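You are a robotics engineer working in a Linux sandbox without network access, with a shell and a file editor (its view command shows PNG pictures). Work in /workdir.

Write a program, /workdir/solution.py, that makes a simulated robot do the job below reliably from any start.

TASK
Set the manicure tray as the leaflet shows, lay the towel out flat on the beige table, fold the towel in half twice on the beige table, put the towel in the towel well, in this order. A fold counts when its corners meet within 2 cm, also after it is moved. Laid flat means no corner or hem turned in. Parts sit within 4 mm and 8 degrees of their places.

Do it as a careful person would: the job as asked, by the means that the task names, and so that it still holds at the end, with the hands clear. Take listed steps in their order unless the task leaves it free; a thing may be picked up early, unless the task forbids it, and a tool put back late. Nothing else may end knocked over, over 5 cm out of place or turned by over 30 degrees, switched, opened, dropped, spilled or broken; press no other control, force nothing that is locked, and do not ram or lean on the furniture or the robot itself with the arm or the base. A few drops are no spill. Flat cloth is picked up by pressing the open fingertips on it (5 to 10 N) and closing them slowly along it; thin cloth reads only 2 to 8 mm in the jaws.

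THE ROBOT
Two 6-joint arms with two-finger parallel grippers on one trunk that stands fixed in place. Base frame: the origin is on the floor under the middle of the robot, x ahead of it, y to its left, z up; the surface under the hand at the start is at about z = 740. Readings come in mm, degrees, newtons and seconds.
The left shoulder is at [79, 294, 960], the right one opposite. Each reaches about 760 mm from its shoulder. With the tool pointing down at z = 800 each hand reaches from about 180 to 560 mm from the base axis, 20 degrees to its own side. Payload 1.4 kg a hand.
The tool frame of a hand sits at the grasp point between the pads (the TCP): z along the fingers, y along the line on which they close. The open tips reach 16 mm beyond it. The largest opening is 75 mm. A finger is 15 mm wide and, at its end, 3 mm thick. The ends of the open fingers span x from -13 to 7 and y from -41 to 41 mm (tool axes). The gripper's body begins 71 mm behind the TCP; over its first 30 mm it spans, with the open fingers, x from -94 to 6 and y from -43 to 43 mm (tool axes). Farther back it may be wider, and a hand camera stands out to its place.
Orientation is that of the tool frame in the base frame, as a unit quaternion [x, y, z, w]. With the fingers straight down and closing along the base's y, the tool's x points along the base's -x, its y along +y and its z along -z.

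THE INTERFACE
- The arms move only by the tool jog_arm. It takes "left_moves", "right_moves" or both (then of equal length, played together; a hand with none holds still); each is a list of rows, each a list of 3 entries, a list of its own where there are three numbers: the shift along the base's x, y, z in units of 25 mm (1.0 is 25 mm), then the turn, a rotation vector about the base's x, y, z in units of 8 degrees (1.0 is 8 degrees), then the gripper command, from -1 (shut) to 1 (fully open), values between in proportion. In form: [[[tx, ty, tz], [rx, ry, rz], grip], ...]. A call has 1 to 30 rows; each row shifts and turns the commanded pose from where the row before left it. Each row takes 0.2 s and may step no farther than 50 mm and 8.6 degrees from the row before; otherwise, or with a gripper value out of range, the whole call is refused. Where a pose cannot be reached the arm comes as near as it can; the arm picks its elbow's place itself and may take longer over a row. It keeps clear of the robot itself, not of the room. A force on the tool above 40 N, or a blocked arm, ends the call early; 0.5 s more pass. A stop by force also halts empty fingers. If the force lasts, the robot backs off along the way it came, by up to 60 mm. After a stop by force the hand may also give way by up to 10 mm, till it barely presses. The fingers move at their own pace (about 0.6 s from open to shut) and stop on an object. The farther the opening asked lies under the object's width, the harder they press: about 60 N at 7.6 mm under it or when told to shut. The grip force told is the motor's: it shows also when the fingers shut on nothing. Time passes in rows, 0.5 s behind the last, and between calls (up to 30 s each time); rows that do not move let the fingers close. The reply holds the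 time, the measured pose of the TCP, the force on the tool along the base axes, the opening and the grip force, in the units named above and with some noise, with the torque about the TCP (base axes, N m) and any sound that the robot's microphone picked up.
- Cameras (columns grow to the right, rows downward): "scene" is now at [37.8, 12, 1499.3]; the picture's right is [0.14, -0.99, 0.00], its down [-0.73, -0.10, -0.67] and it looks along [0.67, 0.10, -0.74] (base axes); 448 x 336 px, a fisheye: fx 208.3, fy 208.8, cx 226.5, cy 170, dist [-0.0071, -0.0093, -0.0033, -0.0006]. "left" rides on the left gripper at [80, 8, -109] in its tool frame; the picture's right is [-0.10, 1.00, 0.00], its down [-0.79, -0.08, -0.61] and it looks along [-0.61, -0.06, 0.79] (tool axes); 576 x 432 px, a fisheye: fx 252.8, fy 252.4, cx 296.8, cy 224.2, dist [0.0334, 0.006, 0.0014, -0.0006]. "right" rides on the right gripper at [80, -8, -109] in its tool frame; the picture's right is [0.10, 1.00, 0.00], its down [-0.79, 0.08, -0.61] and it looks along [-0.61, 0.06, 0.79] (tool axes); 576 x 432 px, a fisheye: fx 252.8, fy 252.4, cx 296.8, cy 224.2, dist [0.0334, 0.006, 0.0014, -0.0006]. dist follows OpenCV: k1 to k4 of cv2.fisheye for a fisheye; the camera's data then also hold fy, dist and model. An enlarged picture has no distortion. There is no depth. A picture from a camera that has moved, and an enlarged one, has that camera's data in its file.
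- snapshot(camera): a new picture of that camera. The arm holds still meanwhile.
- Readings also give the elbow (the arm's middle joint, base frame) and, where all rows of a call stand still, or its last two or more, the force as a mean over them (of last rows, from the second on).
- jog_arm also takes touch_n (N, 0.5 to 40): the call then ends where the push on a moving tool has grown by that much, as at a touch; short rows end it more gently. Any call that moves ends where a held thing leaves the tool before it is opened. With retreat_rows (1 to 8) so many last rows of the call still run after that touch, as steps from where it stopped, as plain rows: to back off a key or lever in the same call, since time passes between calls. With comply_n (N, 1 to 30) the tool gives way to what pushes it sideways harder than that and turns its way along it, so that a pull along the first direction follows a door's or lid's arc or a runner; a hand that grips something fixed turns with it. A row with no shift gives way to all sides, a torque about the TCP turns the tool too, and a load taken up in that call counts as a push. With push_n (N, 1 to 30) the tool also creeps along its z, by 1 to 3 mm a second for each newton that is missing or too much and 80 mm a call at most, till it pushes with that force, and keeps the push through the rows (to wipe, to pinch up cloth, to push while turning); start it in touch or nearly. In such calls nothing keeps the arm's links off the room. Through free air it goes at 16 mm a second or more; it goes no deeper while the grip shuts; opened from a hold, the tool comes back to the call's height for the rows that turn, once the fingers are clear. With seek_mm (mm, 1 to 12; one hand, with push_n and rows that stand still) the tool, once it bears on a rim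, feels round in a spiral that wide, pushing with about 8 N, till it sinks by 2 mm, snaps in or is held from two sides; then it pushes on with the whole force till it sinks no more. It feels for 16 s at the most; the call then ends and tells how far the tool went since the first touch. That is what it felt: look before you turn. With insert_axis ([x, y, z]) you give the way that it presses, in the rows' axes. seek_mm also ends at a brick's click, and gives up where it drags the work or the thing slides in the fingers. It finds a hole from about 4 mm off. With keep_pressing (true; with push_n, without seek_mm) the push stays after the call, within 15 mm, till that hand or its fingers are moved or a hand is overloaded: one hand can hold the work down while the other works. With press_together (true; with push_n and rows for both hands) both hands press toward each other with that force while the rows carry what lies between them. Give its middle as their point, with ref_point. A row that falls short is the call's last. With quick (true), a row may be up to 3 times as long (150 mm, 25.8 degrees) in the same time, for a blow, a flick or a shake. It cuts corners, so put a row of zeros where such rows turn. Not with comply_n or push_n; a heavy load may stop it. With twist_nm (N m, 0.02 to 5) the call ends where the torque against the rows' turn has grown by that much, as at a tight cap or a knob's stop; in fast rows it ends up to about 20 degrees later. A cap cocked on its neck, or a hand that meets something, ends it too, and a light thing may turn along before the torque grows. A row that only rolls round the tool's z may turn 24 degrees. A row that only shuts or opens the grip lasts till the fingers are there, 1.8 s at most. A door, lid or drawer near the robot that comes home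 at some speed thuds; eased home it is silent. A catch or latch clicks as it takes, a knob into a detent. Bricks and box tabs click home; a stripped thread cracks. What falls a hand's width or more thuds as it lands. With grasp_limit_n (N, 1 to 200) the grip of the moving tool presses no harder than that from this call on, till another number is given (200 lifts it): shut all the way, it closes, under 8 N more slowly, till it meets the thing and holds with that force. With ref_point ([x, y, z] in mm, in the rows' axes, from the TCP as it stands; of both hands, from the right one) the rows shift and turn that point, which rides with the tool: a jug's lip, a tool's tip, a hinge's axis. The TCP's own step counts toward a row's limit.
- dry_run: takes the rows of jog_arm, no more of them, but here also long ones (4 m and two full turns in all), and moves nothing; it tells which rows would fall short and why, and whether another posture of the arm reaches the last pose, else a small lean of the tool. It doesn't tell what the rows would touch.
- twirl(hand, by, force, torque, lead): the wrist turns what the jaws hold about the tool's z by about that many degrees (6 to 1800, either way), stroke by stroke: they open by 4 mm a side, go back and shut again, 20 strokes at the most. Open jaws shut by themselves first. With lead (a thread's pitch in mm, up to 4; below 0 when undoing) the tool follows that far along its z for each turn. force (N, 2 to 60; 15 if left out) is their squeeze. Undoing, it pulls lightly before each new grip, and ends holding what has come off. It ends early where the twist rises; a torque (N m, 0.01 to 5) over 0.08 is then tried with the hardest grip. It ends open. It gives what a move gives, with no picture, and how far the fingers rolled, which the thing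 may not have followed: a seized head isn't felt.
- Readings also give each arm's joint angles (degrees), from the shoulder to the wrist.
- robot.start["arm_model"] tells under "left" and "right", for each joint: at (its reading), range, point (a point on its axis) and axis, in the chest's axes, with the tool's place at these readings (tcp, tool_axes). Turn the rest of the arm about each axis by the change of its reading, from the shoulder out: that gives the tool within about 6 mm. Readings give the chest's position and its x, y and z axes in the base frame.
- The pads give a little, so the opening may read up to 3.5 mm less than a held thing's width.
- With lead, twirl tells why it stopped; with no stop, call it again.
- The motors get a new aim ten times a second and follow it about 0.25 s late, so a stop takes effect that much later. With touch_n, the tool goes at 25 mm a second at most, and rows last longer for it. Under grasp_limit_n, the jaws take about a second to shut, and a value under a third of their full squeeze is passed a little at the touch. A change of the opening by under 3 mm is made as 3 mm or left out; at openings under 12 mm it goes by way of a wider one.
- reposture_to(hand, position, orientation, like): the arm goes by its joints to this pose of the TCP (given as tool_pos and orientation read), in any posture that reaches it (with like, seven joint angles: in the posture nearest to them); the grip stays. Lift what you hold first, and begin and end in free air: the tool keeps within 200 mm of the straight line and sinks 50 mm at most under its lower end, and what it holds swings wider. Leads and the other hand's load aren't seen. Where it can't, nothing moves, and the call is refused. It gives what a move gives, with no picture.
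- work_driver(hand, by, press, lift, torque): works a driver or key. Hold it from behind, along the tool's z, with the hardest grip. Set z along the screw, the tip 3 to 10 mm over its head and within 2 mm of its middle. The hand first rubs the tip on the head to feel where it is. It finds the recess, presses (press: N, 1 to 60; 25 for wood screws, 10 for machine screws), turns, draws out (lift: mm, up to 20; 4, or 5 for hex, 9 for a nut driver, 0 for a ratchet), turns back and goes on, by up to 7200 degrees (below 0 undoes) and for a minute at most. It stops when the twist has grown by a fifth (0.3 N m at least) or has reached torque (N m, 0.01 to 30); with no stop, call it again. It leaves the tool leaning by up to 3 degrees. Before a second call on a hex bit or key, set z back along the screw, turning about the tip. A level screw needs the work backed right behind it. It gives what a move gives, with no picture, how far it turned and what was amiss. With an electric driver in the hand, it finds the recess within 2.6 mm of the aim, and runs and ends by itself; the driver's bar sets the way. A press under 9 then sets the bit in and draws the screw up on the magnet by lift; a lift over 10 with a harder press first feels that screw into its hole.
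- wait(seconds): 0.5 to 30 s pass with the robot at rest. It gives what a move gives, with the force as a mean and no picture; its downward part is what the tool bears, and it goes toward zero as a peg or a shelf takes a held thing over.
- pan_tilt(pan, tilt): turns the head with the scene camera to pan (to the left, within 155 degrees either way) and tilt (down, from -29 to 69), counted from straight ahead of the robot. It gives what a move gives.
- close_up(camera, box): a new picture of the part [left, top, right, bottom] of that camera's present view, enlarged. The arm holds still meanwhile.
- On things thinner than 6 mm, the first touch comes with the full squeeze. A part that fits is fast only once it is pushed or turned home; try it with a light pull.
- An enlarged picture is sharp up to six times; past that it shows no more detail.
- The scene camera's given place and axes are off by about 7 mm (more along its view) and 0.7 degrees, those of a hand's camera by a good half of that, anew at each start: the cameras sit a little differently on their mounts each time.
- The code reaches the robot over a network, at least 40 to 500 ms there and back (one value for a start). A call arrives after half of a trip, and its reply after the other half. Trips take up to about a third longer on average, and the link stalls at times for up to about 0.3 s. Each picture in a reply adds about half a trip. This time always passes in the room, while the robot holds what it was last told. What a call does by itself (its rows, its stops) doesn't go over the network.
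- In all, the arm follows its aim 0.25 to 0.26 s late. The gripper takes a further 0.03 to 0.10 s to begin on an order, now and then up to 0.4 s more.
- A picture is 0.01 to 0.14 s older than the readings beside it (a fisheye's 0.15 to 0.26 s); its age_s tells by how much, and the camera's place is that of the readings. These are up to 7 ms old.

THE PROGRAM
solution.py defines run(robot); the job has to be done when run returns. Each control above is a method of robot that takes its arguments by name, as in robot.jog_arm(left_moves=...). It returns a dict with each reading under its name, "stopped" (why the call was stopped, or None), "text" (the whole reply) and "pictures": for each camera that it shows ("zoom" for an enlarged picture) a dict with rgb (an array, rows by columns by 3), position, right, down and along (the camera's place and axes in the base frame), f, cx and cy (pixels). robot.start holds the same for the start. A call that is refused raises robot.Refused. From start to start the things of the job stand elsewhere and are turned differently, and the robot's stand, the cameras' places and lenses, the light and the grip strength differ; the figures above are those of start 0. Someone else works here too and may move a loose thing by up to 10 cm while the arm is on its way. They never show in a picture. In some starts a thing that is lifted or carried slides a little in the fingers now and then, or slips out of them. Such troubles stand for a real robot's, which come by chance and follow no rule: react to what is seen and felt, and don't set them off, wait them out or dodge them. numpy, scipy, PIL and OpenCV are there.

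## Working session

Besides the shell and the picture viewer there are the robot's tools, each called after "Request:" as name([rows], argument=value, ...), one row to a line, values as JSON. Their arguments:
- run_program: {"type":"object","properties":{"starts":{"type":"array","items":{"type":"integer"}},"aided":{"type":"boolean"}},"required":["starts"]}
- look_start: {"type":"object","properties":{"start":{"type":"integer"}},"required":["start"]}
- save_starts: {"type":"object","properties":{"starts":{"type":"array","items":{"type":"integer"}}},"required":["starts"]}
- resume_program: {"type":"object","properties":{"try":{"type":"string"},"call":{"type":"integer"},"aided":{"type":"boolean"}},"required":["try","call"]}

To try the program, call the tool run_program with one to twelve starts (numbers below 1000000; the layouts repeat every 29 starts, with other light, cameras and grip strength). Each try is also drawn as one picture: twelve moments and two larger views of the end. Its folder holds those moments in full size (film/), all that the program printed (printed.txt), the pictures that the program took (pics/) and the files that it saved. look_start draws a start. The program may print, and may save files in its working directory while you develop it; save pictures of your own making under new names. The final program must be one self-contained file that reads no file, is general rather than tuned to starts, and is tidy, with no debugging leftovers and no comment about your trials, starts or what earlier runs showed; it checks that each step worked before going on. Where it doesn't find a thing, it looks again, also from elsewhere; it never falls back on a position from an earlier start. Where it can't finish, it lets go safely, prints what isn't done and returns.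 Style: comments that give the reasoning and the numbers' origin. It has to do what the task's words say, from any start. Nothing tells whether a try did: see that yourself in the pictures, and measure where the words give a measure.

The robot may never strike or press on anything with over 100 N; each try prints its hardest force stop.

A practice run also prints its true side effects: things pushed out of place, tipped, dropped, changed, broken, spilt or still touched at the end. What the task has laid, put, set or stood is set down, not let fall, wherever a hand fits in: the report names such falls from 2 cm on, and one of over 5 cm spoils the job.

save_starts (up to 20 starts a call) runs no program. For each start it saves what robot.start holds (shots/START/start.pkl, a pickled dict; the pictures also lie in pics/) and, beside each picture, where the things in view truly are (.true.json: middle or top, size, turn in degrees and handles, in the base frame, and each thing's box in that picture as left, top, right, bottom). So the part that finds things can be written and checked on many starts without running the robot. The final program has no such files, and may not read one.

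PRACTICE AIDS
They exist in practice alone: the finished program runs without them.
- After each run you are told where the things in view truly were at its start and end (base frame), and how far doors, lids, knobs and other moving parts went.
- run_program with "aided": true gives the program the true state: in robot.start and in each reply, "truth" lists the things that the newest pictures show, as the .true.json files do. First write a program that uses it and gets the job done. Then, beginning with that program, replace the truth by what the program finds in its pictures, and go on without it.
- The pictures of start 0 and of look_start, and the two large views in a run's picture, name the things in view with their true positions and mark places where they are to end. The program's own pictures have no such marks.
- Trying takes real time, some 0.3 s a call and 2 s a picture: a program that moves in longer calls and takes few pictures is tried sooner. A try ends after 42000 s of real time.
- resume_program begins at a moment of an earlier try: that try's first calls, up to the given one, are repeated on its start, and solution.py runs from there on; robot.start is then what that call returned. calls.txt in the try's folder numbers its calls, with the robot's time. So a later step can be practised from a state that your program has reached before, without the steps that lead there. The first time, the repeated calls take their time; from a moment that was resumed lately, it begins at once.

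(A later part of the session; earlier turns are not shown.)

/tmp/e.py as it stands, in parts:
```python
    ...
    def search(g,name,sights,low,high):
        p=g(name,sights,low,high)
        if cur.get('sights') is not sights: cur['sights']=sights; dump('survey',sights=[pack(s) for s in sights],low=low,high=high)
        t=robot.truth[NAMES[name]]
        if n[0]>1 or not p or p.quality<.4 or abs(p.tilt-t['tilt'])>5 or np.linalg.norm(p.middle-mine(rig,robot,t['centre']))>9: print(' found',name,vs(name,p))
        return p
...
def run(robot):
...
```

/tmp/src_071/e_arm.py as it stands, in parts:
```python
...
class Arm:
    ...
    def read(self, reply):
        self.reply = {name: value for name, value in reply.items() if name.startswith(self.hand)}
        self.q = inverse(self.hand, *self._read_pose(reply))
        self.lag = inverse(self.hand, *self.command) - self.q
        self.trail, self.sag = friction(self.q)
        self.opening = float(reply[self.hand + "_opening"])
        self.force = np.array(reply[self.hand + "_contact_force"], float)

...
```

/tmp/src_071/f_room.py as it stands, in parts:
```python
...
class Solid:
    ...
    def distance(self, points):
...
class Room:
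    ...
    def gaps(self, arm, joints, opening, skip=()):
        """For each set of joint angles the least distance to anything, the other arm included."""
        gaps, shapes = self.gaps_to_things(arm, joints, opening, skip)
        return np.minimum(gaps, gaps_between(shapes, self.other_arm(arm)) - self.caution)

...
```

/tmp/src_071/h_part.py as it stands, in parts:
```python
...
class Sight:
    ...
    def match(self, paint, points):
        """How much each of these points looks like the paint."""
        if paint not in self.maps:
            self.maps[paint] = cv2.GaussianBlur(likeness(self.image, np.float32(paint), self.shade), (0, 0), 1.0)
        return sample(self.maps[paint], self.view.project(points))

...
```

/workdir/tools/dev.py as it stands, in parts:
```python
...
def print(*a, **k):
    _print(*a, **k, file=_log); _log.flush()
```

Request:
run_program(starts=[230,231,234,228,1,7,9,11,13,16,10,3], aided=true)

```text
start 230: the program ran to its end; ended at 664 s after 299 calls; force stops 0; side effects: none; picture: runs/076_start230/film.png
truly, at the start (base frame, mm): manicure tray middle [474.0, 87.0, 752.0], turned 167.0 degrees; hand lotion bottle middle [510.0, -317.0, 789.0], turned -122.0 degrees; cleanser bottle middle [662.0, -239.0, 773.0], turned 134.0 degrees; shine block middle [542.0, -227.0, 790.0], turned -79.0 degrees; salon file middle [573.0, -165.0, 805.0], turned -90.0 degrees; soaking cup middle [495.0, -163.0, 769.0], turned 79.0 degrees; cuticle cream jar middle [469.0, -470.0, 762.0], turned -138.0 degrees; dappen pot middle [322.0, -364.0, 758.0], turned -81.0 degrees; cuticle pusher middle [425.0, -245.0, 806.0], turned -90.0 degrees; towel middle [535.0, 285.0, 766.0], its own corners [[618.0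, 357.0, 744.0], [541.0, 293.0, 743.0], [395.0, 209.0, 754.0], [563.0, 351.0, 743.0]], 26% lying open; beige table top [677.0, -340.0, 740.0], turned -90.0 degrees; towel well top [488.0, 148.0, 746.0], turned 167.0 degrees; manicure board middle [460.0, -205.0, 754.0], turned -90.0 degrees
truly, at the end (base frame, mm): manicure tray middle [469.0, 62.0, 752.0], turned 167.0 degrees; hand lotion bottle middle [510.0, -317.0, 789.0], turned -122.0 degrees; cleanser bottle middle [662.0, -239.0, 773.0], turned 134.0 degrees; shine block middle [542.0, -227.0, 790.0], turned -79.0 degrees; salon file middle [573.0, -165.0, 805.0], turned -90.0 degrees; soaking cup middle [495.0, -163.0, 769.0], turned 79.0 degrees; cuticle cream jar middle [469.0, -470.0, 762.0], turned -138.0 degrees; dappen pot middle [322.0, -364.0, 758.0], turned -81.0 degrees; cuticle pusher middle [425.0, -245.0, 806.0], turned -90.0 degrees; towel middle [468.0, 129.0, 763.0], its own corners [[533.0, 155.0, 749.0], [546.0, 187.0, 770.0], [530.0, 192.0, 775.0], [460.0, 108.0, 749.0]], 26% lying open; beige table top [677.0, -340.0, 740.0], turned -90.0 degrees; towel well top [483.0, 122.0, 746.0], turned 167.0 degrees

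start 231: the program ran to its end; ended at 522 s after 240 calls; force stops 0; side effects: none; picture: runs/076_start231/film.png
truly, at the start (base frame, mm): manicure tray middle [366.0, -61.0, 752.0], turned -75.0 degrees; hand lotion bottle middle [495.0, -481.0, 789.0], turned 80.0 degrees; cleanser bottle middle [542.0, -304.0, 782.0], turned -180.0 degrees; shine block middle [533.0, -418.0, 782.0], turned 84.0 degrees; salon file middle [471.0, -257.0, 805.0], turned -90.0 degrees; soaking cup middle [450.0, -409.0, 761.0], turned 78.0 degrees; cuticle cream jar middle [221.0, -294.0, 770.0], turned -29.0 degrees; dappen pot middle [296.0, -450.0, 758.0], turned -134.0 degrees; cuticle pusher middle [324.0, -339.0, 806.0], turned -90.0 degrees; towel middle [373.0, 169.0, 765.0], its own corners [[430.0, 266.0, 743.0], [367.0, 179.0, 743.0], [246.0, 63.0, 752.0], [378.0, 249.0, 757.0]], 27% lying open; beige table top [577.0, -440.0, 740.0], turned -90.0 degrees; towel well top [306.0, -77.0, 746.0], turned -75.0 degrees; manicure board middle [359.0, -298.0, 754.0], turned -90.0 degrees
truly, at the end (base frame, mm): manicure tray middle [368.0, -68.0, 752.0], turned -74.0 degrees; hand lotion bottle middle [495.0, -481.0, 789.0], turned 80.0 degrees; cleanser bottle middle [542.0, -304.0, 782.0], turned -180.0 degrees; shine block middle [533.0, -418.0, 782.0], turned 84.0 degrees; salon file middle [471.0, -257.0, 805.0], turned -90.0 degrees; soaking cup middle [450.0, -409.0, 761.0], turned 78.0 degrees; cuticle cream jar middle [221.0, -294.0, 770.0], turned -29.0 degrees; dappen pot middle [296.0, -450.0, 758.0], turned -134.0 degrees; cuticle pusher middle [324.0, -339.0, 806.0], turned -90.0 degrees; towel middle [316.0, -93.0, 758.0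], its own corners [[278.0, -194.0, 755.0], [260.0, -174.0, 760.0], [281.0, -174.0, 771.0], [290.0, -194.0, 750.0]], 29% lying open; towel well top [308.0, -85.0, 746.0], turned -74.0 degrees

start 234: the program ran to its end; ended at 920 s after 340 calls; force stops 0; side effects: none; picture: runs/076_start234/film.png
truly, at the start (base frame, mm): manicure tray middle [395.0, -58.0, 752.0], turned -5.0 degrees; hand lotion bottle middle [490.0, -350.0, 797.0], turned 58.0 degrees; cleanser bottle middle [382.0, -529.0, 782.0], turned 90.0 degrees; shine block middle [285.0, -410.0, 790.0], turned -176.0 degrees; salon file middle [466.0, -303.0, 805.0], turned -89.0 degrees; soaking cup middle [197.0, -516.0, 761.0], turned 81.0 degrees; cuticle cream jar middle [536.0, -460.0, 762.0], turned -140.0 degrees; dappen pot middle [444.0, -489.0, 758.0], turned -60.0 degrees; cuticle pusher middle [319.0, -385.0, 806.0], turned -89.0 degrees; towel middle [360.0, 171.0, 764.0], its own corners [[473.0, 206.0, 745.0], [372.0, 177.0, 743.0], [197.0, 188.0, 755.0], [425.0, 215.0, 757.0]], 28% lying open; beige table top [577.0, -490.0, 740.0], turned -90.0 degrees; towel well top [390.0, -120.0, 746.0], turned -5.0 degrees; manicure board middle [354.0, -344.0, 754.0], turned -89.0 degrees
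truly, at the end (base frame, mm): manicure tray middle [397.0, -90.0, 752.0], turned -4.0 degrees; hand lotion bottle middle [490.0, -350.0, 797.0], turned 58.0 degrees; cleanser bottle middle [382.0, -529.0, 782.0], turned 90.0 degrees; shine block middle [285.0, -410.0, 790.0], turned -176.0 degrees; salon file middle [466.0, -303.0, 805.0], turned -89.0 degrees; soaking cup middle [197.0, -516.0, 761.0], turned 81.0 degrees; cuticle cream jar middle [536.0, -460.0, 762.0], turned -140.0 degrees; dappen pot middle [444.0, -489.0, 758.0], turned -60.0 degrees; cuticle pusher middle [319.0, -385.0, 806.0], turned -89.0 degrees; towel middle [392.0, -158.0, 758.0], its own corners [[303.0, -178.0, 773.0], [308.0, -197.0, 749.0], [307.0, -211.0, 753.0], [296.0, -198.0, 758.0]], 27% lying open; towel well top [394.0, -152.0, 746.0], turned -4.0 degrees

start 228: the program ran to its end; ended at 612 s after 265 calls; force stops 0; side effects: none; picture: runs/076_start228/film.png
truly, at the start (base frame, mm): manicure tray middle [508.0, -11.0, 752.0], turned -1.0 degrees; hand lotion bottle middle [351.0, -536.0, 789.0], turned 96.0 degrees; cleanser bottle middle [530.0, -276.0, 790.0], turned 28.0 degrees; shine block middle [528.0, -445.0, 752.0], turned 0.0 degrees; salon file middle [573.0, -265.0, 805.0], turned -90.0 degrees; soaking cup middle [312.0, -437.0, 761.0], turned -35.0 degrees; cuticle cream jar middle [379.0, -240.0, 770.0], turned 88.0 degrees; dappen pot middle [612.0, -430.0, 758.0], turned -22.0 degrees; cuticle pusher middle [425.0, -345.0, 806.0], turned -90.0 degrees; towel middle [518.0, 248.0, 763.0], its own corners [[614.0, 309.0, 744.0], [527.0, 257.0, 743.0], [357.0, 207.0, 747.0], [568.0, 321.0, 763.0]], 29% lying open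; beige table top [677.0, -440.0, 740.0], turned -90.0 degrees; towel well top [507.0, -73.0, 746.0], turned -1.0 degrees; manicure board middle [460.0, -305.0, 754.0], turned -90.0 degrees
truly, at the end (base frame, mm): manicure tray middle [512.0, -36.0, 752.0], turned 0.0 degrees; hand lotion bottle middle [351.0, -536.0, 789.0], turned 96.0 degrees; cleanser bottle middle [530.0, -276.0, 790.0], turned 28.0 degrees; shine block middle [528.0, -445.0, 752.0], turned 0.0 degrees; salon file middle [573.0, -265.0, 805.0], turned -90.0 degrees; soaking cup middle [312.0, -437.0, 761.0], turned -35.0 degrees; cuticle cream jar middle [379.0, -240.0, 770.0], turned 88.0 degrees; dappen pot middle [612.0, -430.0, 758.0], turned -22.0 degrees; cuticle pusher middle [425.0, -345.0, 806.0], turned -90.0 degrees; towel middle [507.0, -107.0, 758.0], its own corners [[435.0, -28.0, 756.0], [452.0, -27.0, 764.0], [450.0, -47.0, 773.0], [432.0, -39.0, 749.0]], 29% lying open; beige table top [677.0, -440.0, 740.0], turned -90.0 degrees; towel well top [512.0, -98.0, 746.0], turned 0.0 degrees

start 1: the program ran to its end; ended at 475 s after 210 calls; force stops 1, the hardest at 40 N; side effects: set towel is still touched; picture: runs/076_start1/film.png
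truly, at the start (base frame, mm): manicure tray middle [385.0, -49.0, 752.0], turned -91.0 degrees; hand lotion bottle middle [468.0, -427.0, 758.0], turned 4.0 degrees; cleanser bottle middle [348.0, -471.0, 782.0], turned -127.0 degrees; shine block middle [304.0, -408.0, 782.0], turned -79.0 degrees; salon file middle [524.0, -246.0, 805.0], turned -88.0 degrees; soaking cup middle [529.0, -316.0, 769.0], turned 127.0 degrees; cuticle cream jar middle [515.0, -491.0, 762.0], turned 22.0 degrees; dappen pot middle [458.0, -296.0, 766.0], turned -3.0 degrees; cuticle pusher middle [379.0, -332.0, 806.0], turned -88.0 degrees; towel middle [475.0, 195.0, 764.0], its own corners [[572.0, 256.0, 744.0], [485.0, 208.0, 743.0], [319.0, 156.0, 749.0], [517.0, 267.0, 763.0]], 25% lying open; beige table top [627.0, -440.0, 740.0], turned -90.0 degrees; towel well top [324.0, -47.0, 746.0], turned -91.0 degrees; manicure board middle [413.0, -290.0, 754.0], turned -88.0 degrees
truly, at the end (base frame, mm): manicure tray middle [385.0, -49.0, 752.0], turned -91.0 degrees; hand lotion bottle middle [468.0, -427.0, 758.0], turned 4.0 degrees; cleanser bottle middle [348.0, -471.0, 782.0], turned -127.0 degrees; shine block middle [304.0, -408.0, 782.0], turned -79.0 degrees; salon file middle [524.0, -246.0, 805.0], turned -88.0 degrees; soaking cup middle [529.0, -316.0, 769.0], turned 127.0 degrees; cuticle cream jar middle [515.0, -491.0, 762.0], turned 22.0 degrees; dappen pot middle [458.0, -296.0, 766.0], turned -3.0 degrees; cuticle pusher middle [379.0, -332.0, 806.0], turned -88.0 degrees; towel middle [386.0, 345.0, 751.0], its own corners [[283.0, 324.0, 748.0], [289.0, 327.0, 755.0], [303.0, 317.0, 765.0], [286.0, 317.0, 743.0]], 27% lying open; beige table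 top [627.0, -440.0, 740.0], turned -90.0 degrees; towel well top [324.0, -47.0, 746.0], turned -91.0 degrees

start 7: the program ran to its end; ended at 817 s after 329 calls; force stops 0; side effects: none; picture: runs/076_start7/film.png
truly, at the start (base frame, mm): manicure tray middle [424.0, 35.0, 752.0], turned -157.0 degrees; hand lotion bottle middle [531.0, -418.0, 789.0], turned 126.0 degrees; cleanser bottle middle [388.0, -378.0, 755.0], turned 1.0 degrees; shine block middle [341.0, -256.0, 790.0], turned 56.0 degrees; salon file middle [523.0, -215.0, 805.0], turned -90.0 degrees; soaking cup middle [272.0, -341.0, 766.0], turned -170.0 degrees; cuticle cream jar middle [461.0, -367.0, 762.0], turned -144.0 degrees; dappen pot middle [293.0, -261.0, 766.0], turned -168.0 degrees; cuticle pusher middle [375.0, -295.0, 806.0], turned -90.0 degrees; towel middle [515.0, 238.0, 768.0], its own corners [[599.0, 310.0, 744.0], [519.0, 248.0, 743.0], [372.0, 165.0, 763.0], [547.0, 315.0, 751.0]], 23% lying open; beige table top [627.0, -390.0, 740.0], turned -90.0 degrees; towel well top [400.0, 92.0, 746.0], turned -157.0 degrees; manicure board middle [410.0, -255.0, 754.0], turned -90.0 degrees
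truly, at the end (base frame, mm): manicure tray middle [431.0, 14.0, 752.0], turned -156.0 degrees; hand lotion bottle middle [531.0, -418.0, 789.0], turned 126.0 degrees; cleanser bottle middle [388.0, -378.0, 755.0], turned 1.0 degrees; shine block middle [341.0, -256.0, 790.0], turned 56.0 degrees; salon file middle [523.0, -215.0, 805.0], turned -90.0 degrees; soaking cup middle [272.0, -341.0, 766.0], turned -170.0 degrees; cuticle cream jar middle [461.0, -367.0, 762.0], turned -144.0 degrees; dappen pot middle [293.0, -261.0, 766.0], turned -168.0 degrees; cuticle pusher middle [375.0, -295.0, 806.0], turned -90.0 degrees; towel middle [383.0, 345.0, 743.0], its own corners [[559.0, 464.0, 745.0], [541.0, 208.0, 746.0], [208.0, 229.0, 743.0], [226.0, 478.0, 743.0]], 100% lying open; beige table top [627.0, -390.0, 740.0], turned -90.0 degrees; towel well top [406.0, 71.0, 746.0], turned -156.0 degrees

start 9: the program ran to its end; ended at 593 s after 248 calls; force stops 1, the hardest at 44 N; side effects: set towel is still touched; picture: runs/076_start9/film.png
truly, at the start (base frame, mm): manicure tray middle [417.0, -14.0, 752.0], turned -173.0 degrees; hand lotion bottle middle [395.0, -294.0, 797.0], turned 99.0 degrees; cleanser bottle middle [347.0, -363.0, 790.0], turned -162.0 degrees; shine block middle [520.0, -284.0, 790.0], turned 177.0 degrees; salon file middle [595.0, -286.0, 805.0], turned -90.0 degrees; soaking cup middle [456.0, -415.0, 765.0], turned 100.0 degrees; cuticle cream jar middle [285.0, -341.0, 762.0], turned 178.0 degrees; dappen pot middle [636.0, -136.0, 758.0], turned -130.0 degrees; cuticle pusher middle [447.0, -365.0, 806.0], turned -90.0 degrees; towel middle [457.0, 222.0, 764.0], its own corners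 [[539.0, 299.0, 744.0], [466.0, 230.0, 743.0], [315.0, 148.0, 749.0], [477.0, 308.0, 747.0]], 26% lying open; beige table top [677.0, -440.0, 740.0], turned -90.0 degrees; towel well top [409.0, 47.0, 746.0], turned -173.0 degrees; manicure board middle [482.0, -325.0, 754.0], turned -90.0 degrees
truly, at the end (base frame, mm): manicure tray middle [422.0, -43.0, 752.0], turned -172.0 degrees; hand lotion bottle middle [395.0, -294.0, 797.0], turned 99.0 degrees; cleanser bottle middle [347.0, -363.0, 790.0], turned -162.0 degrees; shine block middle [520.0, -284.0, 790.0], turned 177.0 degrees; salon file middle [595.0, -286.0, 805.0], turned -90.0 degrees; soaking cup middle [456.0, -415.0, 765.0], turned 100.0 degrees; cuticle cream jar middle [285.0, -341.0, 762.0], turned 178.0 degrees; dappen pot middle [636.0, -136.0, 758.0], turned -130.0 degrees; cuticle pusher middle [447.0, -365.0, 806.0], turned -90.0 degrees; towel middle [374.0, 376.0, 752.0], its own corners [[283.0, 341.0, 750.0], [287.0, 320.0, 754.0], [306.0, 326.0, 766.0], [290.0, 334.0, 743.0]], 26% lying open; beige table top [677.0, -440.0, 740.0], turned -90.0 degrees; towel well top [414.0, 18.0, 746.0], turned -172.0 degrees

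start 11: the program ran to its end; ended at 614 s after 262 calls; force stops 0; side effects: none; picture: runs/076_start11/film.png
truly, at the start (base frame, mm): manicure tray middle [427.0, 31.0, 752.0], turned 169.0 degrees; hand lotion bottle middle [463.0, -464.0, 789.0], turned 178.0 degrees; cleanser bottle middle [624.0, -253.0, 782.0], turned -70.0 degrees; shine block middle [366.0, -492.0, 782.0], turned -173.0 degrees; salon file middle [523.0, -215.0, 805.0], turned -90.0 degrees; soaking cup middle [609.0, -359.0, 761.0], turned -146.0 degrees; cuticle cream jar middle [390.0, -396.0, 762.0], turned 166.0 degrees; dappen pot middle [291.0, -265.0, 766.0], turned -54.0 degrees; cuticle pusher middle [375.0, -295.0, 806.0], turned -90.0 degrees; towel middle [410.0, 258.0, 764.0], its own corners [[506.0, 312.0, 744.0], [418.0, 260.0, 743.0], [259.0, 213.0, 747.0], [461.0, 342.0, 747.0]], 29% lying open; beige table top [627.0, -390.0, 740.0], turned -90.0 degrees; towel well top [439.0, 92.0, 746.0], turned 169.0 degrees; manicure board middle [410.0, -255.0, 754.0], turned -90.0 degrees
truly, at the end (base frame, mm): manicure tray middle [420.0, -2.0, 752.0], turned 169.0 degrees; hand lotion bottle middle [463.0, -464.0, 789.0], turned 178.0 degrees; cleanser bottle middle [624.0, -253.0, 782.0], turned -70.0 degrees; shine block middle [366.0, -492.0, 782.0], turned -173.0 degrees; salon file middle [523.0, -215.0, 805.0], turned -90.0 degrees; soaking cup middle [609.0, -359.0, 761.0], turned -146.0 degrees; cuticle cream jar middle [390.0, -396.0, 762.0], turned 166.0 degrees; dappen pot middle [291.0, -265.0, 766.0], turned -54.0 degrees; cuticle pusher middle [375.0, -295.0, 806.0], turned -90.0 degrees; towel middle [430.0, 60.0,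 758.0], its own corners [[363.0, 140.0, 755.0], [361.0, 136.0, 766.0], [384.0, 118.0, 771.0], [355.0, 130.0, 749.0]], 26% lying open; beige table top [627.0, -390.0, 740.0], turned -90.0 degrees; towel well top [432.0, 59.0, 746.0], turned 169.0 degrees

start 13: the program ran to its end; ended at 572 s after 256 calls; force stops 1, the hardest at 40 N; side effects: set towel is still touched; picture: runs/076_start13/film.png
truly, at the start (base frame, mm): manicure tray middle [429.0, -88.0, 752.0], turned 179.0 degrees; hand lotion bottle middle [619.0, -229.0, 789.0], turned 171.0 degrees; cleanser bottle middle [653.0, -424.0, 782.0], turned 52.0 degrees; shine block middle [709.0, -484.0, 782.0], turned 43.0 degrees; salon file middle [573.0, -315.0, 805.0], turned -90.0 degrees; soaking cup middle [492.0, -391.0, 769.0], turned -89.0 degrees; cuticle cream jar middle [293.0, -311.0, 766.0], turned -96.0 degrees; dappen pot middle [472.0, -488.0, 758.0], turned -34.0 degrees; cuticle pusher middle [425.0, -395.0, 806.0], turned -90.0 degrees; towel middle [480.0, 211.0, 762.0], its own corners [[578.0, 265.0, 745.0], [489.0, 219.0, 743.0], [322.0, 187.0, 769.0], [538.0, 294.0, 750.0]], 31% lying open; beige table top [677.0, -490.0, 740.0], turned -90.0 degrees; towel well top [430.0, -26.0, 746.0], turned 179.0 degrees; manicure board middle [460.0, -355.0, 754.0], turned -90.0 degrees
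truly, at the end (base frame, mm): manicure tray middle [430.0, -116.0, 752.0], turned 179.0 degrees; hand lotion bottle middle [619.0, -229.0, 789.0], turned 171.0 degrees; cleanser bottle middle [653.0, -424.0, 782.0], turned 52.0 degrees; shine block middle [709.0, -484.0, 782.0], turned 43.0 degrees; salon file middle [573.0, -315.0, 805.0], turned -90.0 degrees; soaking cup middle [492.0, -391.0, 769.0], turned -89.0 degrees; cuticle cream jar middle [293.0, -311.0, 766.0], turned -96.0 degrees; dappen pot middle [472.0, -488.0, 758.0], turned -34.0 degrees; cuticle pusher middle [425.0, -395.0, 806.0], turned -90.0 degrees; towel middle [384.0, 324.0, 752.0], its own corners [[280.0, 295.0, 749.0], [299.0, 306.0, 757.0], [316.0, 312.0, 772.0], [283.0, 286.0, 743.0]], 27% lying open; beige table top [677.0, -490.0, 740.0], turned -90.0 degrees; towel well top [431.0, -54.0, 746.0], turned 179.0 degrees

start 16: the program ran to its end; ended at 547 s after 238 calls; force stops 0; side effects: none; picture: runs/076_start16/film.png
truly, at the start (base frame, mm): manicure tray middle [414.0, -6.0, 752.0], turned -79.0 degrees; hand lotion bottle middle [270.0, -291.0, 797.0], turned 104.0 degrees; cleanser bottle middle [592.0, -247.0, 755.0], turned -90.0 degrees; shine block middle [439.0, -470.0, 782.0], turned 2.0 degrees; salon file middle [512.0, -210.0, 805.0], turned -90.0 degrees; soaking cup middle [504.0, -409.0, 761.0], turned 66.0 degrees; cuticle cream jar middle [289.0, -209.0, 770.0], turned -90.0 degrees; dappen pot middle [585.0, -328.0, 758.0], turned -136.0 degrees; cuticle pusher middle [365.0, -291.0, 806.0], turned -90.0 degrees; towel middle [384.0, 307.0, 763.0], its own corners [[495.0, 340.0, 745.0], [401.0, 313.0, 743.0],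 [221.0, 313.0, 751.0], [448.0, 366.0, 752.0]], 28% lying open; beige table top [627.0, -390.0, 740.0], turned -90.0 degrees; towel well top [353.0, -18.0, 746.0], turned -79.0 degrees; manicure board middle [400.0, -251.0, 754.0], turned -90.0 degrees
truly, at the end (base frame, mm): manicure tray middle [415.0, -14.0, 752.0], turned -77.0 degrees; hand lotion bottle middle [270.0, -291.0, 797.0], turned 104.0 degrees; cleanser bottle middle [592.0, -247.0, 755.0], turned -90.0 degrees; shine block middle [439.0, -470.0, 782.0], turned 2.0 degrees; salon file middle [512.0, -210.0, 805.0], turned -90.0 degrees; soaking cup middle [504.0, -409.0, 761.0], turned 66.0 degrees; cuticle cream jar middle [289.0, -209.0, 770.0], turned -90.0 degrees; dappen pot middle [585.0, -328.0, 758.0], turned -136.0 degrees; cuticle pusher middle [365.0, -291.0, 806.0], turned -90.0 degrees; towel middle [359.0, -31.0, 758.0], its own corners [[313.0, -120.0, 754.0], [314.0, -128.0, 761.0], [326.0, -118.0, 774.0], [322.0, -123.0, 749.0]], 28% lying open; beige table top [627.0, -390.0, 740.0], turned -90.0 degrees; towel well top [354.0, -27.0, 746.0], turned -77.0 degrees

start 10: the program ran to its end; ended at 559 s after 255 calls; force stops 0; side effects: none; picture: runs/076_start10/film.png
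truly, at the start (base frame, mm): manicure tray middle [421.0, -88.0, 752.0], turned -79.0 degrees; hand lotion bottle middle [588.0, -526.0, 789.0], turned -62.0 degrees; cleanser bottle middle [578.0, -263.0, 755.0], turned -74.0 degrees; shine block middle [342.0, -317.0, 790.0], turned -7.0 degrees; salon file middle [496.0, -290.0, 805.0], turned -83.0 degrees; soaking cup middle [285.0, -442.0, 766.0], turned 34.0 degrees; cuticle cream jar middle [556.0, -364.0, 767.0], turned -107.0 degrees; dappen pot middle [487.0, -487.0, 758.0], turned 48.0 degrees; cuticle pusher middle [358.0, -386.0, 806.0], turned -83.0 degrees; towel middle [487.0, 195.0, 761.0], its own corners [[583.0, 252.0, 746.0], [495.0, 203.0, 742.0], [325.0, 166.0, 751.0], [539.0, 282.0, 748.0]], 32% lying open; beige table top [627.0, -490.0, 740.0], turned -90.0 degrees; towel well top [360.0, -100.0, 746.0], turned -79.0 degrees; manicure board middle [388.0, -342.0, 754.0], turned -83.0 degrees
truly, at the end (base frame, mm): manicure tray middle [423.0, -117.0, 752.0], turned -74.0 degrees; hand lotion bottle middle [588.0, -526.0, 789.0], turned -62.0 degrees; cleanser bottle middle [578.0, -263.0, 755.0], turned -74.0 degrees; shine block middle [342.0, -317.0, 790.0], turned -7.0 degrees; salon file middle [496.0, -290.0, 805.0], turned -83.0 degrees; soaking cup middle [285.0, -442.0, 766.0], turned 34.0 degrees; cuticle cream jar middle [556.0, -364.0, 767.0], turned -107.0 degrees; dappen pot middle [487.0, -487.0, 758.0], turned 48.0 degrees; cuticle pusher middle [358.0, -386.0, 806.0], turned -83.0 degrees; towel middle [365.0, -131.0, 758.0], its own corners [[324.0, -225.0, 754.0], [306.0, -219.0, 758.0], [327.0, -215.0, 770.0], [341.0, -228.0, 749.0]], 29% lying open; beige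 table top [627.0, -490.0, 740.0], turned -90.0 degrees; towel well top [364.0, -134.0, 746.0], turned -74.0 degrees

start 3: the program ran to its end; ended at 504 s after 230 calls; force stops 0; side effects: none; picture: runs/076_start3/film.png
truly, at the start (base frame, mm): manicure tray middle [488.0, -43.0, 752.0], turned -84.0 degrees; hand lotion bottle middle [423.0, -278.0, 797.0], turned 151.0 degrees; cleanser bottle middle [356.0, -348.0, 790.0], turned -85.0 degrees; shine block middle [517.0, -322.0, 790.0], turned -95.0 degrees; salon file middle [573.0, -265.0, 805.0], turned -90.0 degrees; soaking cup middle [524.0, -560.0, 761.0], turned -2.0 degrees; cuticle cream jar middle [588.0, -424.0, 762.0], turned 129.0 degrees; dappen pot middle [270.0, -370.0, 754.0], turned 82.0 degrees; cuticle pusher middle [425.0, -345.0, 806.0], turned -90.0 degrees; towel middle [472.0, 150.0, 766.0], its own corners [[540.0, 233.0, 743.0], [466.0, 158.0, 743.0], [331.0, 70.0, 764.0], [493.0, 233.0, 763.0]], 26% lying open; beige table top [677.0, -440.0, 740.0], turned -90.0 degrees; towel well top [427.0, -49.0, 746.0], turned -84.0 degrees; manicure board middle [460.0, -305.0, 754.0], turned -90.0 degrees
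truly, at the end (base frame, mm): manicure tray middle [488.0, -43.0, 752.0], turned -84.0 degrees; hand lotion bottle middle [423.0, -278.0, 797.0], turned 151.0 degrees; cleanser bottle middle [356.0, -348.0, 790.0], turned -85.0 degrees; shine block middle [517.0, -322.0, 790.0], turned -95.0 degrees; salon file middle [573.0, -265.0, 805.0], turned -90.0 degrees; soaking cup middle [524.0, -560.0, 761.0], turned -2.0 degrees; cuticle cream jar middle [588.0, -424.0, 762.0], turned 129.0 degrees; dappen pot middle [270.0, -370.0, 754.0], turned 82.0 degrees; cuticle pusher middle [425.0, -345.0, 806.0], turned -90.0 degrees; towel middle [431.0, -53.0, 758.0], its own corners [[374.0, -137.0, 756.0], [366.0, -128.0, 765.0], [387.0, -128.0, 771.0], [381.0, -141.0, 749.0]], 28% lying open; beige table top [677.0, -440.0, 740.0], turned -90.0 degrees; towel well top [427.0, -49.0, 746.0], turned -84.0 degrees
```

```bash
cd /workdir; for d in runs/076_*; do echo "== $d"; grep -E '^(START|VAR|TROUBLE|EXC|Towel|  STOP)' $d/log.txt | cut -c1-170; done
```

```text
== runs/076_start1
START [[2, 11], [-1, 9], [1, 0]] 11 [181. 144.]
VAR H20 delta [[1, -2], [1, -4], [2, -7]] gap 11 -> 15 [182. 142.] top 773.0 miss [5. 6.] w 15.8 t 340
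VAR H38 delta [[0, -1], [5, 0], [5, -3]] gap 15 -> 18 [189. 138.] top 771.0 miss [ 3. 13.] w 13.2 t 385
VAR H0 delta [[0, 0], [-1, 2], [-2, -1]] gap 18 -> 19 [190. 139.] top 771.0 miss [-4.  1.] w 14.5 t 423
VAR H20 delta [[1, 0], [4, -4], [5, -3]] gap 19 -> 23 [193. 138.] top 770.0 miss [-1. 15.] w 13.9 t 459
  STOP the arm stopped: stopped in row 13 (left hand): the force on the tool passed its limit at 40 N (the readings are from after the stop); the commanded p [('left', [1
TROUBLE the arm stopped: stopped in row 13 (left hand): the force on the tool passed its limit at 40 N (the readings are from after the stop); the commanded pose is now t
== runs/076_start10
START [[4, 5], [10, 18], [7, 1]] 20 [189. 144.]
VAR H20 delta [[1, 1], [0, 1], [6, -2]] gap 20 -> 21 [189. 145.] top 771.0 miss [2. 1.] w 11.2 t 396
VAR H38 delta [[-1, 5], [-1, 3], [-2, 2]] gap 21 -> 23 [189. 147.] top 769.0 miss [11.  2.] w 12.5 t 434
VAR H0 delta [[1, 2], [2, 2], [1, 3]] gap 23 -> 26 [193. 147.] top 771.0 miss [4. 1.] w 13.4 t 472
VAR H20 delta [[-3, 1], [0, 1], [-1, 0]] gap 26 -> 27 [192. 147.] top 768.0 miss [10.  8.] w 12.3 t 510
VAR W delta [[5, 2], [5, 8], [5, 8]] gap 27 -> 36 [179. 151.] miss [ 4. -1.] t 558
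== runs/076_start11
START [[2, 12], [1, 8], [18, -5]] 24 [173. 149.]
VAR H0 delta [[2, -1], [6, 3], [13, 3]] gap 24 -> 30 [188. 147.] top 788.0 miss [11. -1.] w 14.0 t 431
VAR H20 delta [[0, 2], [2, 3], [1, 1]] gap 30 -> 31 [194. 147.] top 785.0 miss [ 6. -0.] w 14.4 t 474
VAR H38 delta [[-1, 1], [-2, 0], [-1, 1]] gap 31 -> 31 [196. 144.] top 777.0 miss [15.  7.] w 11.2 t 520
VAR H0 delta [[2, -3], [-1, -3], [-4, -5]] gap 31 -> 28 [197. 142.] top 778.0 miss [ 1. 12.] w 12.0 t 559
VAR W delta [[1, 0], [-2, -4], [4, -1]] gap 28 -> 31 [190. 138.] miss [8. 2.] t 612
== runs/076_start13
START [[4, 14], [-4, 4], [5, 3]] 14 [178. 137.]
VAR H38 delta [[-3, -6], [-2, -6], [2, -7]] gap 14 -> 14 [178. 135.] top 776.0 miss [ 2. 16.] w 11.4 t 427
VAR H0 delta [[2, -2], [7, 3], [8, 1]] gap 14 -> 16 [187. 135.] top 776.0 miss [ 7. -2.] w 14.1 t 467
VAR H20 delta [[2, -3], [14, -1], [15, -4]] gap 16 -> 31 [197. 139.] top 775.0 miss [-4. 14.] w 12.9 t 509
VAR H38 delta [[-2, 3], [6, 3], [8, -3]] gap 31 -> 39 [203. 142.] top 773.0 miss [-1. 20.] w 12.2 t 551
  STOP the arm stopped: stopped in row 14 (left hand): the force on the tool passed its limit at 40 N (the readings are from after the stop); the commanded p [('left', [-
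TROUBLE the arm stopped: stopped in row 14 (left hand): the force on the tool passed its limit at 40 N (the readings are from after the stop); the commanded pose is now t
== runs/076_start16
START [[5, 12], [-2, 21], [5, 10]] 21 [180. 146.]
VAR H0 delta [[-1, -2], [-4, -6], [0, -6]] gap 21 -> 16 [181. 143.] top 773.0 miss [3. 1.] w 15.6 t 373
VAR H20 delta [[1, 0], [1, -3], [2, -3]] gap 16 -> 17 [180. 144.] top 774.0 miss [6. 3.] w 13.3 t 414
VAR H38 delta [[-3, -2], [3, -4], [3, -5]] gap 17 -> 18 [180. 142.] top 774.0 miss [ 5. 15.] w 13.7 t 454
VAR H0 delta [[0, 0], [0, 0], [-3, -1]] gap 18 -> 17 [183. 140.] top 771.0 miss [-3.  3.] w 13.7 t 494
VAR W delta [[3, -1], [1, 1], [-3, 1]] gap 17 -> 16 [176. 139.] miss [-3. -8.] t 545
== runs/076_start228
START [[4, 10], [4, 12], [5, 3]] 13 [186. 145.]
VAR H20 delta [[2, 0], [3, -2], [3, -5]] gap 13 -> 13 [191. 145.] top 771.0 miss [4. 4.] w 12.9 t 424
VAR H38 delta [[-2, 3], [-1, 0], [1, 0]] gap 13 -> 16 [191. 144.] top 770.0 miss [ 7. 11.] w 12.2 t 465
VAR H0 delta [[-4, -2], [16, 8], [13, 5]] gap 16 -> 29 [201. 145.] top 772.0 miss [-9. -2.] w 12.9 t 506
VAR H20 delta [[2, -1], [1, -5], [1, -7]] gap 29 -> 26 [199. 141.] top 770.0 miss [11. 18.] w 12.2 t 547
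VAR W delta [[-1, 1], [-4, 1], [-3, -3]] gap 26 -> 24 [196. 142.] miss [12. -9.] t 611
== runs/076_start230
START [[4, 9], [3, 3], [8, -6]] 16 [174. 145.]
VAR H20 delta [[0, -1], [3, 4], [4, 2]] gap 16 -> 16 [191. 143.] top 780.0 miss [10. 10.] w 12.2 t 479
VAR H38 delta [[0, 1], [-1, 0], [0, -3]] gap 16 -> 19 [195. 137.] top 778.0 miss [ 6. 14.] w 15.6 t 524
VAR H0 delta [[1, -1], [3, 2], [2, 0]] gap 19 -> 19 [201. 136.] top 779.0 miss [-8.  4.] w 12.9 t 564
VAR H20 delta [[-2, -4], [18, 1], [11, -1]] gap 19 -> 29 [202. 141.] top 769.0 miss [-1. 11.] w 12.9 t 605
VAR W delta [[-61, 60], [-119, 62], [-120, 65]] gap 29 -> 117 [178. 154.] miss [-9. -1.] t 662
== runs/076_start231
START [[4, 9], [0, 18], [3, 3]] 18 [181. 146.]
VAR H20 delta [[1, 3], [1, -1], [2, -1]] gap 18 -> 17 [185. 146.] top 774.0 miss [7. 1.] w 14.0 t 355
VAR H38 delta [[0, 4], [6, 1], [5, 0]] gap 17 -> 19 [190. 147.] top 771.0 miss [-1.  4.] w 13.8 t 395
VAR H0 delta [[-1, -3], [7, 3], [6, -1]] gap 19 -> 25 [198. 149.] top 768.0 miss [1. 4.] w 12.8 t 433
VAR H20 delta [[-2, -2], [15, 1], [10, 0]] gap 25 -> 36 [202. 146.] top 772.0 miss [ 3. 17.] w 14.0 t 473
VAR W delta [[3, 1], [-2, 2], [-3, 1]] gap 36 -> 36 [187. 149.] miss [-6. -7.] t 521
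== runs/076_start234
  STOP the arm stopped: stopped in row 5 (left hand): the held thing left the tool; the commanded pose is now the measured one [('left', [6.0, 21.0, 36.0, -57.0, 0.0, -36
Towel: the arm stopped: stopped in row 5 (left hand): the held thing left the tool; the commanded pose is now the measured one
START [[4, 11], [3, 3], [16, -15]] 28 [183. 144.]
VAR H20 delta [[-3, -4], [1, -2], [-3, 3]] gap 28 -> 22 [183. 141.] top 771.0 miss [ 6. -1.] w 12.8 t 721
VAR H38 delta [[2, 5], [4, 4], [2, 1]] gap 22 -> 25 [183. 144.] top 772.0 miss [12. -7.] w 12.5 t 764
VAR H0 delta [[1, -1], [-6, 0], [-9, -2]] gap 25 -> 23 [181. 146.] top 770.0 miss [8. 4.] w 12.8 t 808
VAR H20 delta [[0, 2], [4, 4], [1, 0]] gap 23 -> 25 [184. 146.] top 770.0 miss [ 8. -3.] w 12.1 t 852
VAR W delta [[-2, 2], [-18, -5], [-16, -4]] gap 25 -> 33 [176. 144.] miss [8. 8.] t 918
== runs/076_start3
START [[3, 8], [1, 10], [1, -3]] 13 [182. 145.]
VAR H0 delta [[6, -1], [0, 0], [1, -2]] gap 13 -> 15 [186. 145.] top 775.0 miss [6. 0.] w 11.4 t 342
VAR H20 delta [[-2, 2], [8, 3], [6, 0]] gap 15 -> 18 [192. 146.] top 776.0 miss [2. 0.] w 13.2 t 381
VAR H38 delta [[-2, -2], [5, 1], [5, -3]] gap 18 -> 22 [196. 143.] top 771.0 miss [ 6. 19.] w 13.6 t 419
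VAR H0 delta [[-3, -1], [-2, -3], [-2, -2]] gap 22 -> 21 [198. 139.] top 771.0 miss [2. 6.] w 12.1 t 460
VAR W delta [[3, 1], [3, 4], [2, 4]] gap 21 -> 21 [177. 143.] miss [ -1. -11.] t 504
== runs/076_start7
TROUBLE cap
== runs/076_start9
START [[3, 12], [-4, 8], [4, 1]] 12 [177. 141.]
VAR H38 delta [[3, 1], [-1, 0], [0, -3]] gap 12 -> 16 [177. 142.] top 773.0 miss [ 3. 12.] w 14.8 t 442
VAR H0 delta [[-4, -4], [-5, -4], [-1, -5]] gap 16 -> 17 [177. 140.] top 774.0 miss [-12.  -1.] w 12.9 t 483
VAR H20 delta [[4, 0], [0, -5], [2, -5]] gap 17 -> 21 [180. 139.] top 774.0 miss [ 5. 15.] w 12.9 t 528
VAR H38 delta [[0, 1], [-2, -2], [-3, -5]] gap 21 -> 28 [180. 141.] top 773.0 miss [ 3. 12.] w 13.3 t 573
  STOP the arm stopped: stopped in row 17 (left hand): the force on the tool passed its limit at 44 N (the readings are from after the stop); the commanded p [('left', [1
TROUBLE the arm stopped: stopped in row 17 (left hand): the force on the tool passed its limit at 44 N (the readings are from after the stop); the commanded pose is now t
```

```bash
cd /workdir && cat > tools/wd.py <<'E'
import sys,re,glob,subprocess,numpy as np
for b in sys.argv[1:]:
    out=subprocess.run(['python','tools/gaps.py',b],capture_output=True,text=True).stdout.split('\n')
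    for l in out:
        P=l.split(' | ')
        if len(P)<3 or not P[-1].startswith('W') or not P[-2].startswith('F2'): continue
        s=l.split()[0]; v=lambda t: np.array([eval(x) for x in re.findall(r'\[.*?\]',t)]); d=v(P[-1])-v(P[-2])
        L=open(glob.glob('runs/%s_start%s'%(b,s))[0]+'/log.txt').read().split('\n'); k=max(i for i,x in enumerate(L) if x.startswith('put_in_well call'))
        let=[x for x in L[:k] if x.startswith('  let')][-1]; pin=[x for x in L[:k] if x.startswith(' pinch')][-1]
        print(b,s,l.split()[1],P[-2].split()[1],'before',v(P[-2])[1:,0].tolist(),'d',d.tolist(),P[-1].split('=')[1],re.search(r"'l (.*?)'",let).group(1),re.search(r"\[\[(-?\d+, -?\d+)\]\]",let).group(1),pin[pin.index('cost'):])
E
python tools/wd.py 060 061 068 069 070; grep -h "STOP" runs/076_*/log.txt | cut -c150-400
```

```text
060 118 -1 185x147 before [4, 15] d [[0, 1], [-9, -1], [-14, 4]] 16 miss [6, -2, 2] slant 22 yaw 2 361, -141 cost 2 yaw -93 tilt 10 -> 13.3
060 119 -1 180x145 before [-3, 1] d [[6, 1], [-2, 3], [0, 1]] 17 miss [0, 7, -1] slant 11 yaw 3 430, -85 cost 0 yaw -88 tilt 0 -> 12.6
060 121 -1 183x143 before [1, -2] d [[0, -2], [2, 2], [0, -2]] 22 miss [6, -6, 4] slant 5 yaw 1 423, -31 cost 2 yaw -90 tilt 10 -> 13.6
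060 123 -1 180x142 before [-4, 1] d [[1, 4], [1, 0], [-1, -2]] 16 miss [4, 4, -2] slant 1 yaw -1 362, 53 cost 2 yaw -90 tilt 10 -> 13.3
060 125 -1 176x145 before [-2, 0] d [[7, 2], [-4, -1], [-4, -3]] 24 miss [5, 2, -3] slant 1 yaw -0 377, 6 cost 1 yaw -88 tilt 0 -> 13.0
060 127 -1 179x144 before [1, 9] d [[4, 0], [-4, -3], [-8, -4]] 14 miss [4, -1, -3] slant 1 yaw -0 404, 54 cost 2 yaw -91 tilt 10 -> 13.9
060 128 -1 182x147 before [-1, -2] d [[2, 0], [-3, -4], [0, -5]] 20 miss [4, -4, -2] slant 1 yaw -0 297, -51 cost 2 yaw -91 tilt 10 -> 13.3
060 130 -1 181x146 before [0, 7] d [[4, 2], [-8, -1], [-6, -2]] 16 miss [2, 4, 1] slant 1 yaw -3 330, -23 cost 2 yaw -90 tilt 10 -> 13.4
060 137 +1 182x146 before [-1, -1] d [[2, 4], [5, 3], [-1, 3]] 23 miss [4, 0, -4] slant 1 yaw -0 385, 105 cost 0 yaw -99 tilt 0 -> 14.5
060 141 -1 185x144 before [1, 16] d [[-2, 1], [-15, 0], [-15, 1]] 17 miss [-2, 0, -5] slant 30 yaw -4 468, -106 cost 2 yaw -93 tilt 10 -> 12.7
060 143 -1 178x145 before [-4, -1] d [[5, 4], [7, 4], [4, 1]] 17 miss [4, -1, -3] slant 0 yaw -1 457, 136 cost 2 yaw -90 tilt 10 -> 14.1
061 0 -1 180x144 before [-4, 1] d [[1, -3], [0, -5], [0, -6]] 16 miss [-2, 2, 1] slant 0 yaw -2 360, -21 cost 0 yaw -86 tilt 0 -> 13.1
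061 1 -1 185x140 before [2, 16] d [[-9, -2], [-13, -3], [-14, -3]] 14 miss [-2, 3, 1] slant 1 yaw -1 314, -79 cost 0 yaw -90 tilt 0 -> 11.7
061 4 -1 181x149 before [-1, 2] d [[0, 2], [-2, 3], [-5, -1]] 18 miss [1, 2, -5] slant 15 yaw -0 391, -63 cost 2 yaw -92 tilt 10 -> 13.2
061 5 +1 181x145 before [-2, -1] d [[-6, -1], [-10, -6], [-16, -6]] 18 miss [5, -3, -2] slant 1 yaw 0 413, -24 cost 0 yaw -117 tilt 0 -> 13.7
061 12 -1 186x145 before [-1, 5] d [[-1, 0], [-7, -4], [-7, -6]] 18 miss [4, -5, -3] slant 2 yaw -0 296, -54 cost 2 yaw -91 tilt 10 -> 12.4
061 16 -1 188x147 before [6, 22] d [[1, 1], [-3, 1], [-2, 3]] 22 miss [0, 6, 1] slant 1 yaw -2 362, -42 cost 2 yaw -96 tilt 10 -> 13.7
061 19 +1 184x142 before [4, 4] d [[0, 5], [0, 1], [-3, -3]] 21 miss [-1, 1, 2] slant 0 yaw -2 362, -50 cost 0 yaw -91 tilt 0 -> 12.7
061 21 +1 191x145 before [2, 9] d [[2, 0], [4, 5], [-5, 0]] 25 miss [5, -1, -3] slant 1 yaw -1 390, 107 cost 0 yaw -90 tilt 0 -> 11.8
061 26 +1 182x141 before [-3, 0] d [[0, 7], [0, 4], [-4, -5]] 27 miss [-2, 2, 3] slant 0 yaw -2 367, -40 cost 0 yaw -86 tilt 0 -> 12.9
068 0 -1 180x139 before [-8, -1] d [[1, 2], [6, 4], [2, 1]] 14 miss [-2, 3, 1] slant 0 yaw -2 360, -20 cost 0 yaw -85 tilt 0 -> 12.4
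068 3 -1 182x143 before [-4, 0] d [[3, 3], [0, 5], [2, 4]] 18 miss [-1, 7, -2] slant 11 yaw 2 428, -87 cost 0 yaw -85 tilt 0 -> 14.3
068 5 +1 187x143 before [4, 13] d [[-6, 3], [-11, 0], [-16, -1]] 20 miss [4, -3, -4] slant 1 yaw -0 408, -23 cost 0 yaw -118 tilt 0 -> 10.8
068 8 -1 188x143 before [5, 3] d [[-1, 2], [0, 6], [-1, 0]] 18 miss [1, 11, -3] slant 10 yaw -0 374, -124 cost 0 yaw -90 tilt 0 -> 10.5
068 10 -1 176x139 before [-7, -1] d [[5, 3], [2, 1], [-2, -4]] 16 miss [1, 9, -2] slant 10 yaw -1 364, -143 cost 0 yaw -90 tilt 0 -> 12.7
068 14 -1 188x145 before [5, 6] d [[-1, 0], [-2, 2], [0, 1]] 13 miss [1, 5, 0] slant 1 yaw -2 326, -31 cost 2 yaw -90 tilt 10 -> 11.9
069 147 -1 186x145 before [5, 6] d [[-6, -1], [-13, -5], [-8, 0]] 11 miss [8, -2, 3] slant 22 yaw 2 362, -140 cost 2 yaw -92 tilt 10 -> 13.9
069 149 -1 180x147 before [-1, 4] d [[2, 2], [-6, -1], [-9, -3]] 16 miss [1, 2, -4] slant 15 yaw -0 392, -64 cost 6 yaw -92 tilt 10 -> 13.1
069 150 +1 182x145 before [-1, 0] d [[-13, 5], [-13, 0], [-15, -2]] 22 miss [10, -5, 0] slant 2 yaw 0 421, -19 cost 0 yaw -112 tilt 0 -> 10.4
069 152 -1 182x142 before [-1, 2] d [[0, 1], [5, 0], [3, -4]] 15 miss [1, 2, -4] slant 1 yaw -0 358, 49 cost 2 yaw -88 tilt 10 -> 13.3
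069 154 -1 185x146 before [5, 2] d [[4, 0], [3, 3], [0, 2]] 15 miss [5, -1, -4] slant 1 yaw -0 372, 2 cost 2 yaw -90 tilt 10 -> 14.4
069 158 -1 179x144 before [1, -1] d [[3, 5], [-2, 3], [-1, 0]] 16 miss [7, -4, 3] slant 11 yaw -1 423, -83 cost 0 yaw -90 tilt 0 -> 12.4
069 160 -1 177x142 before [-5, 1] d [[4, 3], [-2, 4], [-5, -1]] 20 miss [-3, 7, -5] slant 9 yaw -1 388, -59 cost 0 yaw -90 tilt 0 -> 12.5
069 166 +1 187x140 before [2, 1] d [[4, 5], [-1, 3], [-2, 4]] 16 miss [6, 0, -3] slant 1 yaw 0 388, 100 cost 0 yaw -86 tilt 0 -> 12.9
069 168 +1 180x140 before [-1, 0] d [[3, 8], [5, 5], [4, -5]] 23 miss [0, 18, 7] slant 32 yaw -4 502, -125 cost 0 yaw -85 tilt 0 -> 13.2
070 1 -1 179x146 before [0, 4] d [[-4, -2], [-7, -4], [-7, -5]] 17 miss [-1, 5, 0] slant 0 yaw -2 315, -86 cost 0 yaw -90 tilt 0 -> 9.9
070 4 -1 177x141 before [-5, 9] d [[-2, 4], [-5, -6], [-15, -1]] 14 miss [5, 3, -3] slant 16 yaw -0 389, -69 cost 8 yaw -92 tilt 10 -> 11.2
070 7 -1 181x142 before [-4, 7] d [[4, 1], [-4, 0], [-5, -1]] 14 miss [2, 16, 6] slant 0 yaw -1 352, 66 cost 0 yaw -87 tilt 0 -> 13.8
070 9 -1 179x142 before [-2, 5] d [[-6, 1], [-6, 4], [-8, 4]] 13 miss [6, 0, -3] slant 1 yaw -0 370, 6 cost 1 yaw -87 tilt 0 -> 9.0
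070 11 +1 176x142 before [-7, -3] d [[4, 3], [0, -2], [-3, -4]] 20 miss [8, 12, 6] slant 2 yaw -0 397, 92 cost 0 yaw -103 tilt 0 -> 14.4
070 13 -1 177x139 before [-8, 2] d [[-2, -2], [-8, 0], [-3, 1]] 20 miss [9, 10, 12] slant 3 yaw -1 403, -41 cost 0 yaw -88 tilt 0 -> 14.1
070 16 -1 182x146 before [1, 6] d [[-6, -7], [-8, -8], [-11, -9]] 14 miss [-3, 4, 2] slant 1 yaw -2 364, -62 cost 0 yaw -90 tilt 0 -> 11.0
070 28 -1 183x144 before [4, 2] d [[3, 2], [6, 3], [6, 3]] 21 miss [2, 14, 12] slant 1 yaw -0 327, -118 cost 2 yaw -95 tilt 10 -> 13.1
manded p [('left', [15.0, 18.0, 59.0, -107.0, 7.0, 35.0], {'wall': (19, 167), 'sill': (26, 226)}), ('right', [-1.0, -45.0, 5.0, -35.0, 0.0, 0.0], {})]
manded p [('left', [-4.0, 22.0, 62.0, -105.0, 12.0, -116.0], {'wall': (8, 223)}), ('right', [0.0, -45.0, 5.0, -35.0, -1.0, -0.0], {})]
36.0, -57.0, 0.0, -36.0], {'wall': (27, 224), 'sill': (24, 227), 'arm': 41}), ('right', [56.0, 62.0, -37.0, -36.0, 10.0, 54.0], {'lotion': (34, 215), 'cleanser': (43, 224), 'arm': 41})]
manded p [('left', [10.0, 18.0, 67.0, -121.0, 24.0, 53.0], {'wall': (23, 131)}), ('right', [0.0, -45.0, 5.0, -35.0, -1.0, -0.0], {})]
```

```bash
cd /workdir && cat > tools/piles.py <<'E'
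# all recorded piles: (dir, index, tag, rgb, low, points, corners)
import glob,pickle,re,numpy as np
def piles(batches):
    out=[]
    for d in sorted(sum((glob.glob('/workdir/runs/%s_*'%b) for b in batches),[])):
        try: tags=[l.split()[0] for l in open(d+'/log.txt') if re.match(r'\S+ call \d+ t \d+ \[\[',l)]
        except OSError: continue
        fs=sorted(glob.glob(d+'/t[0-9][0-9].pkl'))
        if len(fs)!=len(tags): continue
        for f,t in zip(fs,tags):
            if t in ('second_fold','put_in_well','H0','H20','H38'): out.append((d.split('/')[-1],f[-6:-4],t)+pickle.load(open(f,'rb')))
    return out
E
python - <<'E'
import sys; sys.path.insert(0,'tools')
from piles import *
import cv2
from scipy import spatial
P=[p for p in piles(['068','069','070','076']) if p[2]=='put_in_well']
P.sort(key=lambda p:-spatial.distance.pdist(p[6][:,:2]).max())
ims=[]
for d,k,t,rgb,low,pts,c in P[:14]+P[-6:]:
    im=rgb.copy(); 
    for j,p in enumerate(c[np.argsort(c[:,2])]): cv2.circle(im,tuple(((p[:2]-low)/.7).round().astype(int).tolist()),2,[(255,0,0),(255,255,0),(0,255,0),(0,255,255)][j],-1)
    im=np.ascontiguousarray(im.transpose(1,0,2)[::-1,::-1]); o=np.zeros((370,370,3),np.uint8); o[:im.shape[0],:im.shape[1]]=im[:370,:370]
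    cv2.putText(o,'%s %.0f'%(d,spatial.distance.pdist(c[:,:2]).max()),(3,14),0,.5,(255,255,255),1); ims.append(o)
cv2.imwrite('v/m.png',np.vstack([np.hstack(ims[i:i+5]) for i in range(0,20,5)])[...,::-1])
E
```

```text
(no output)
```

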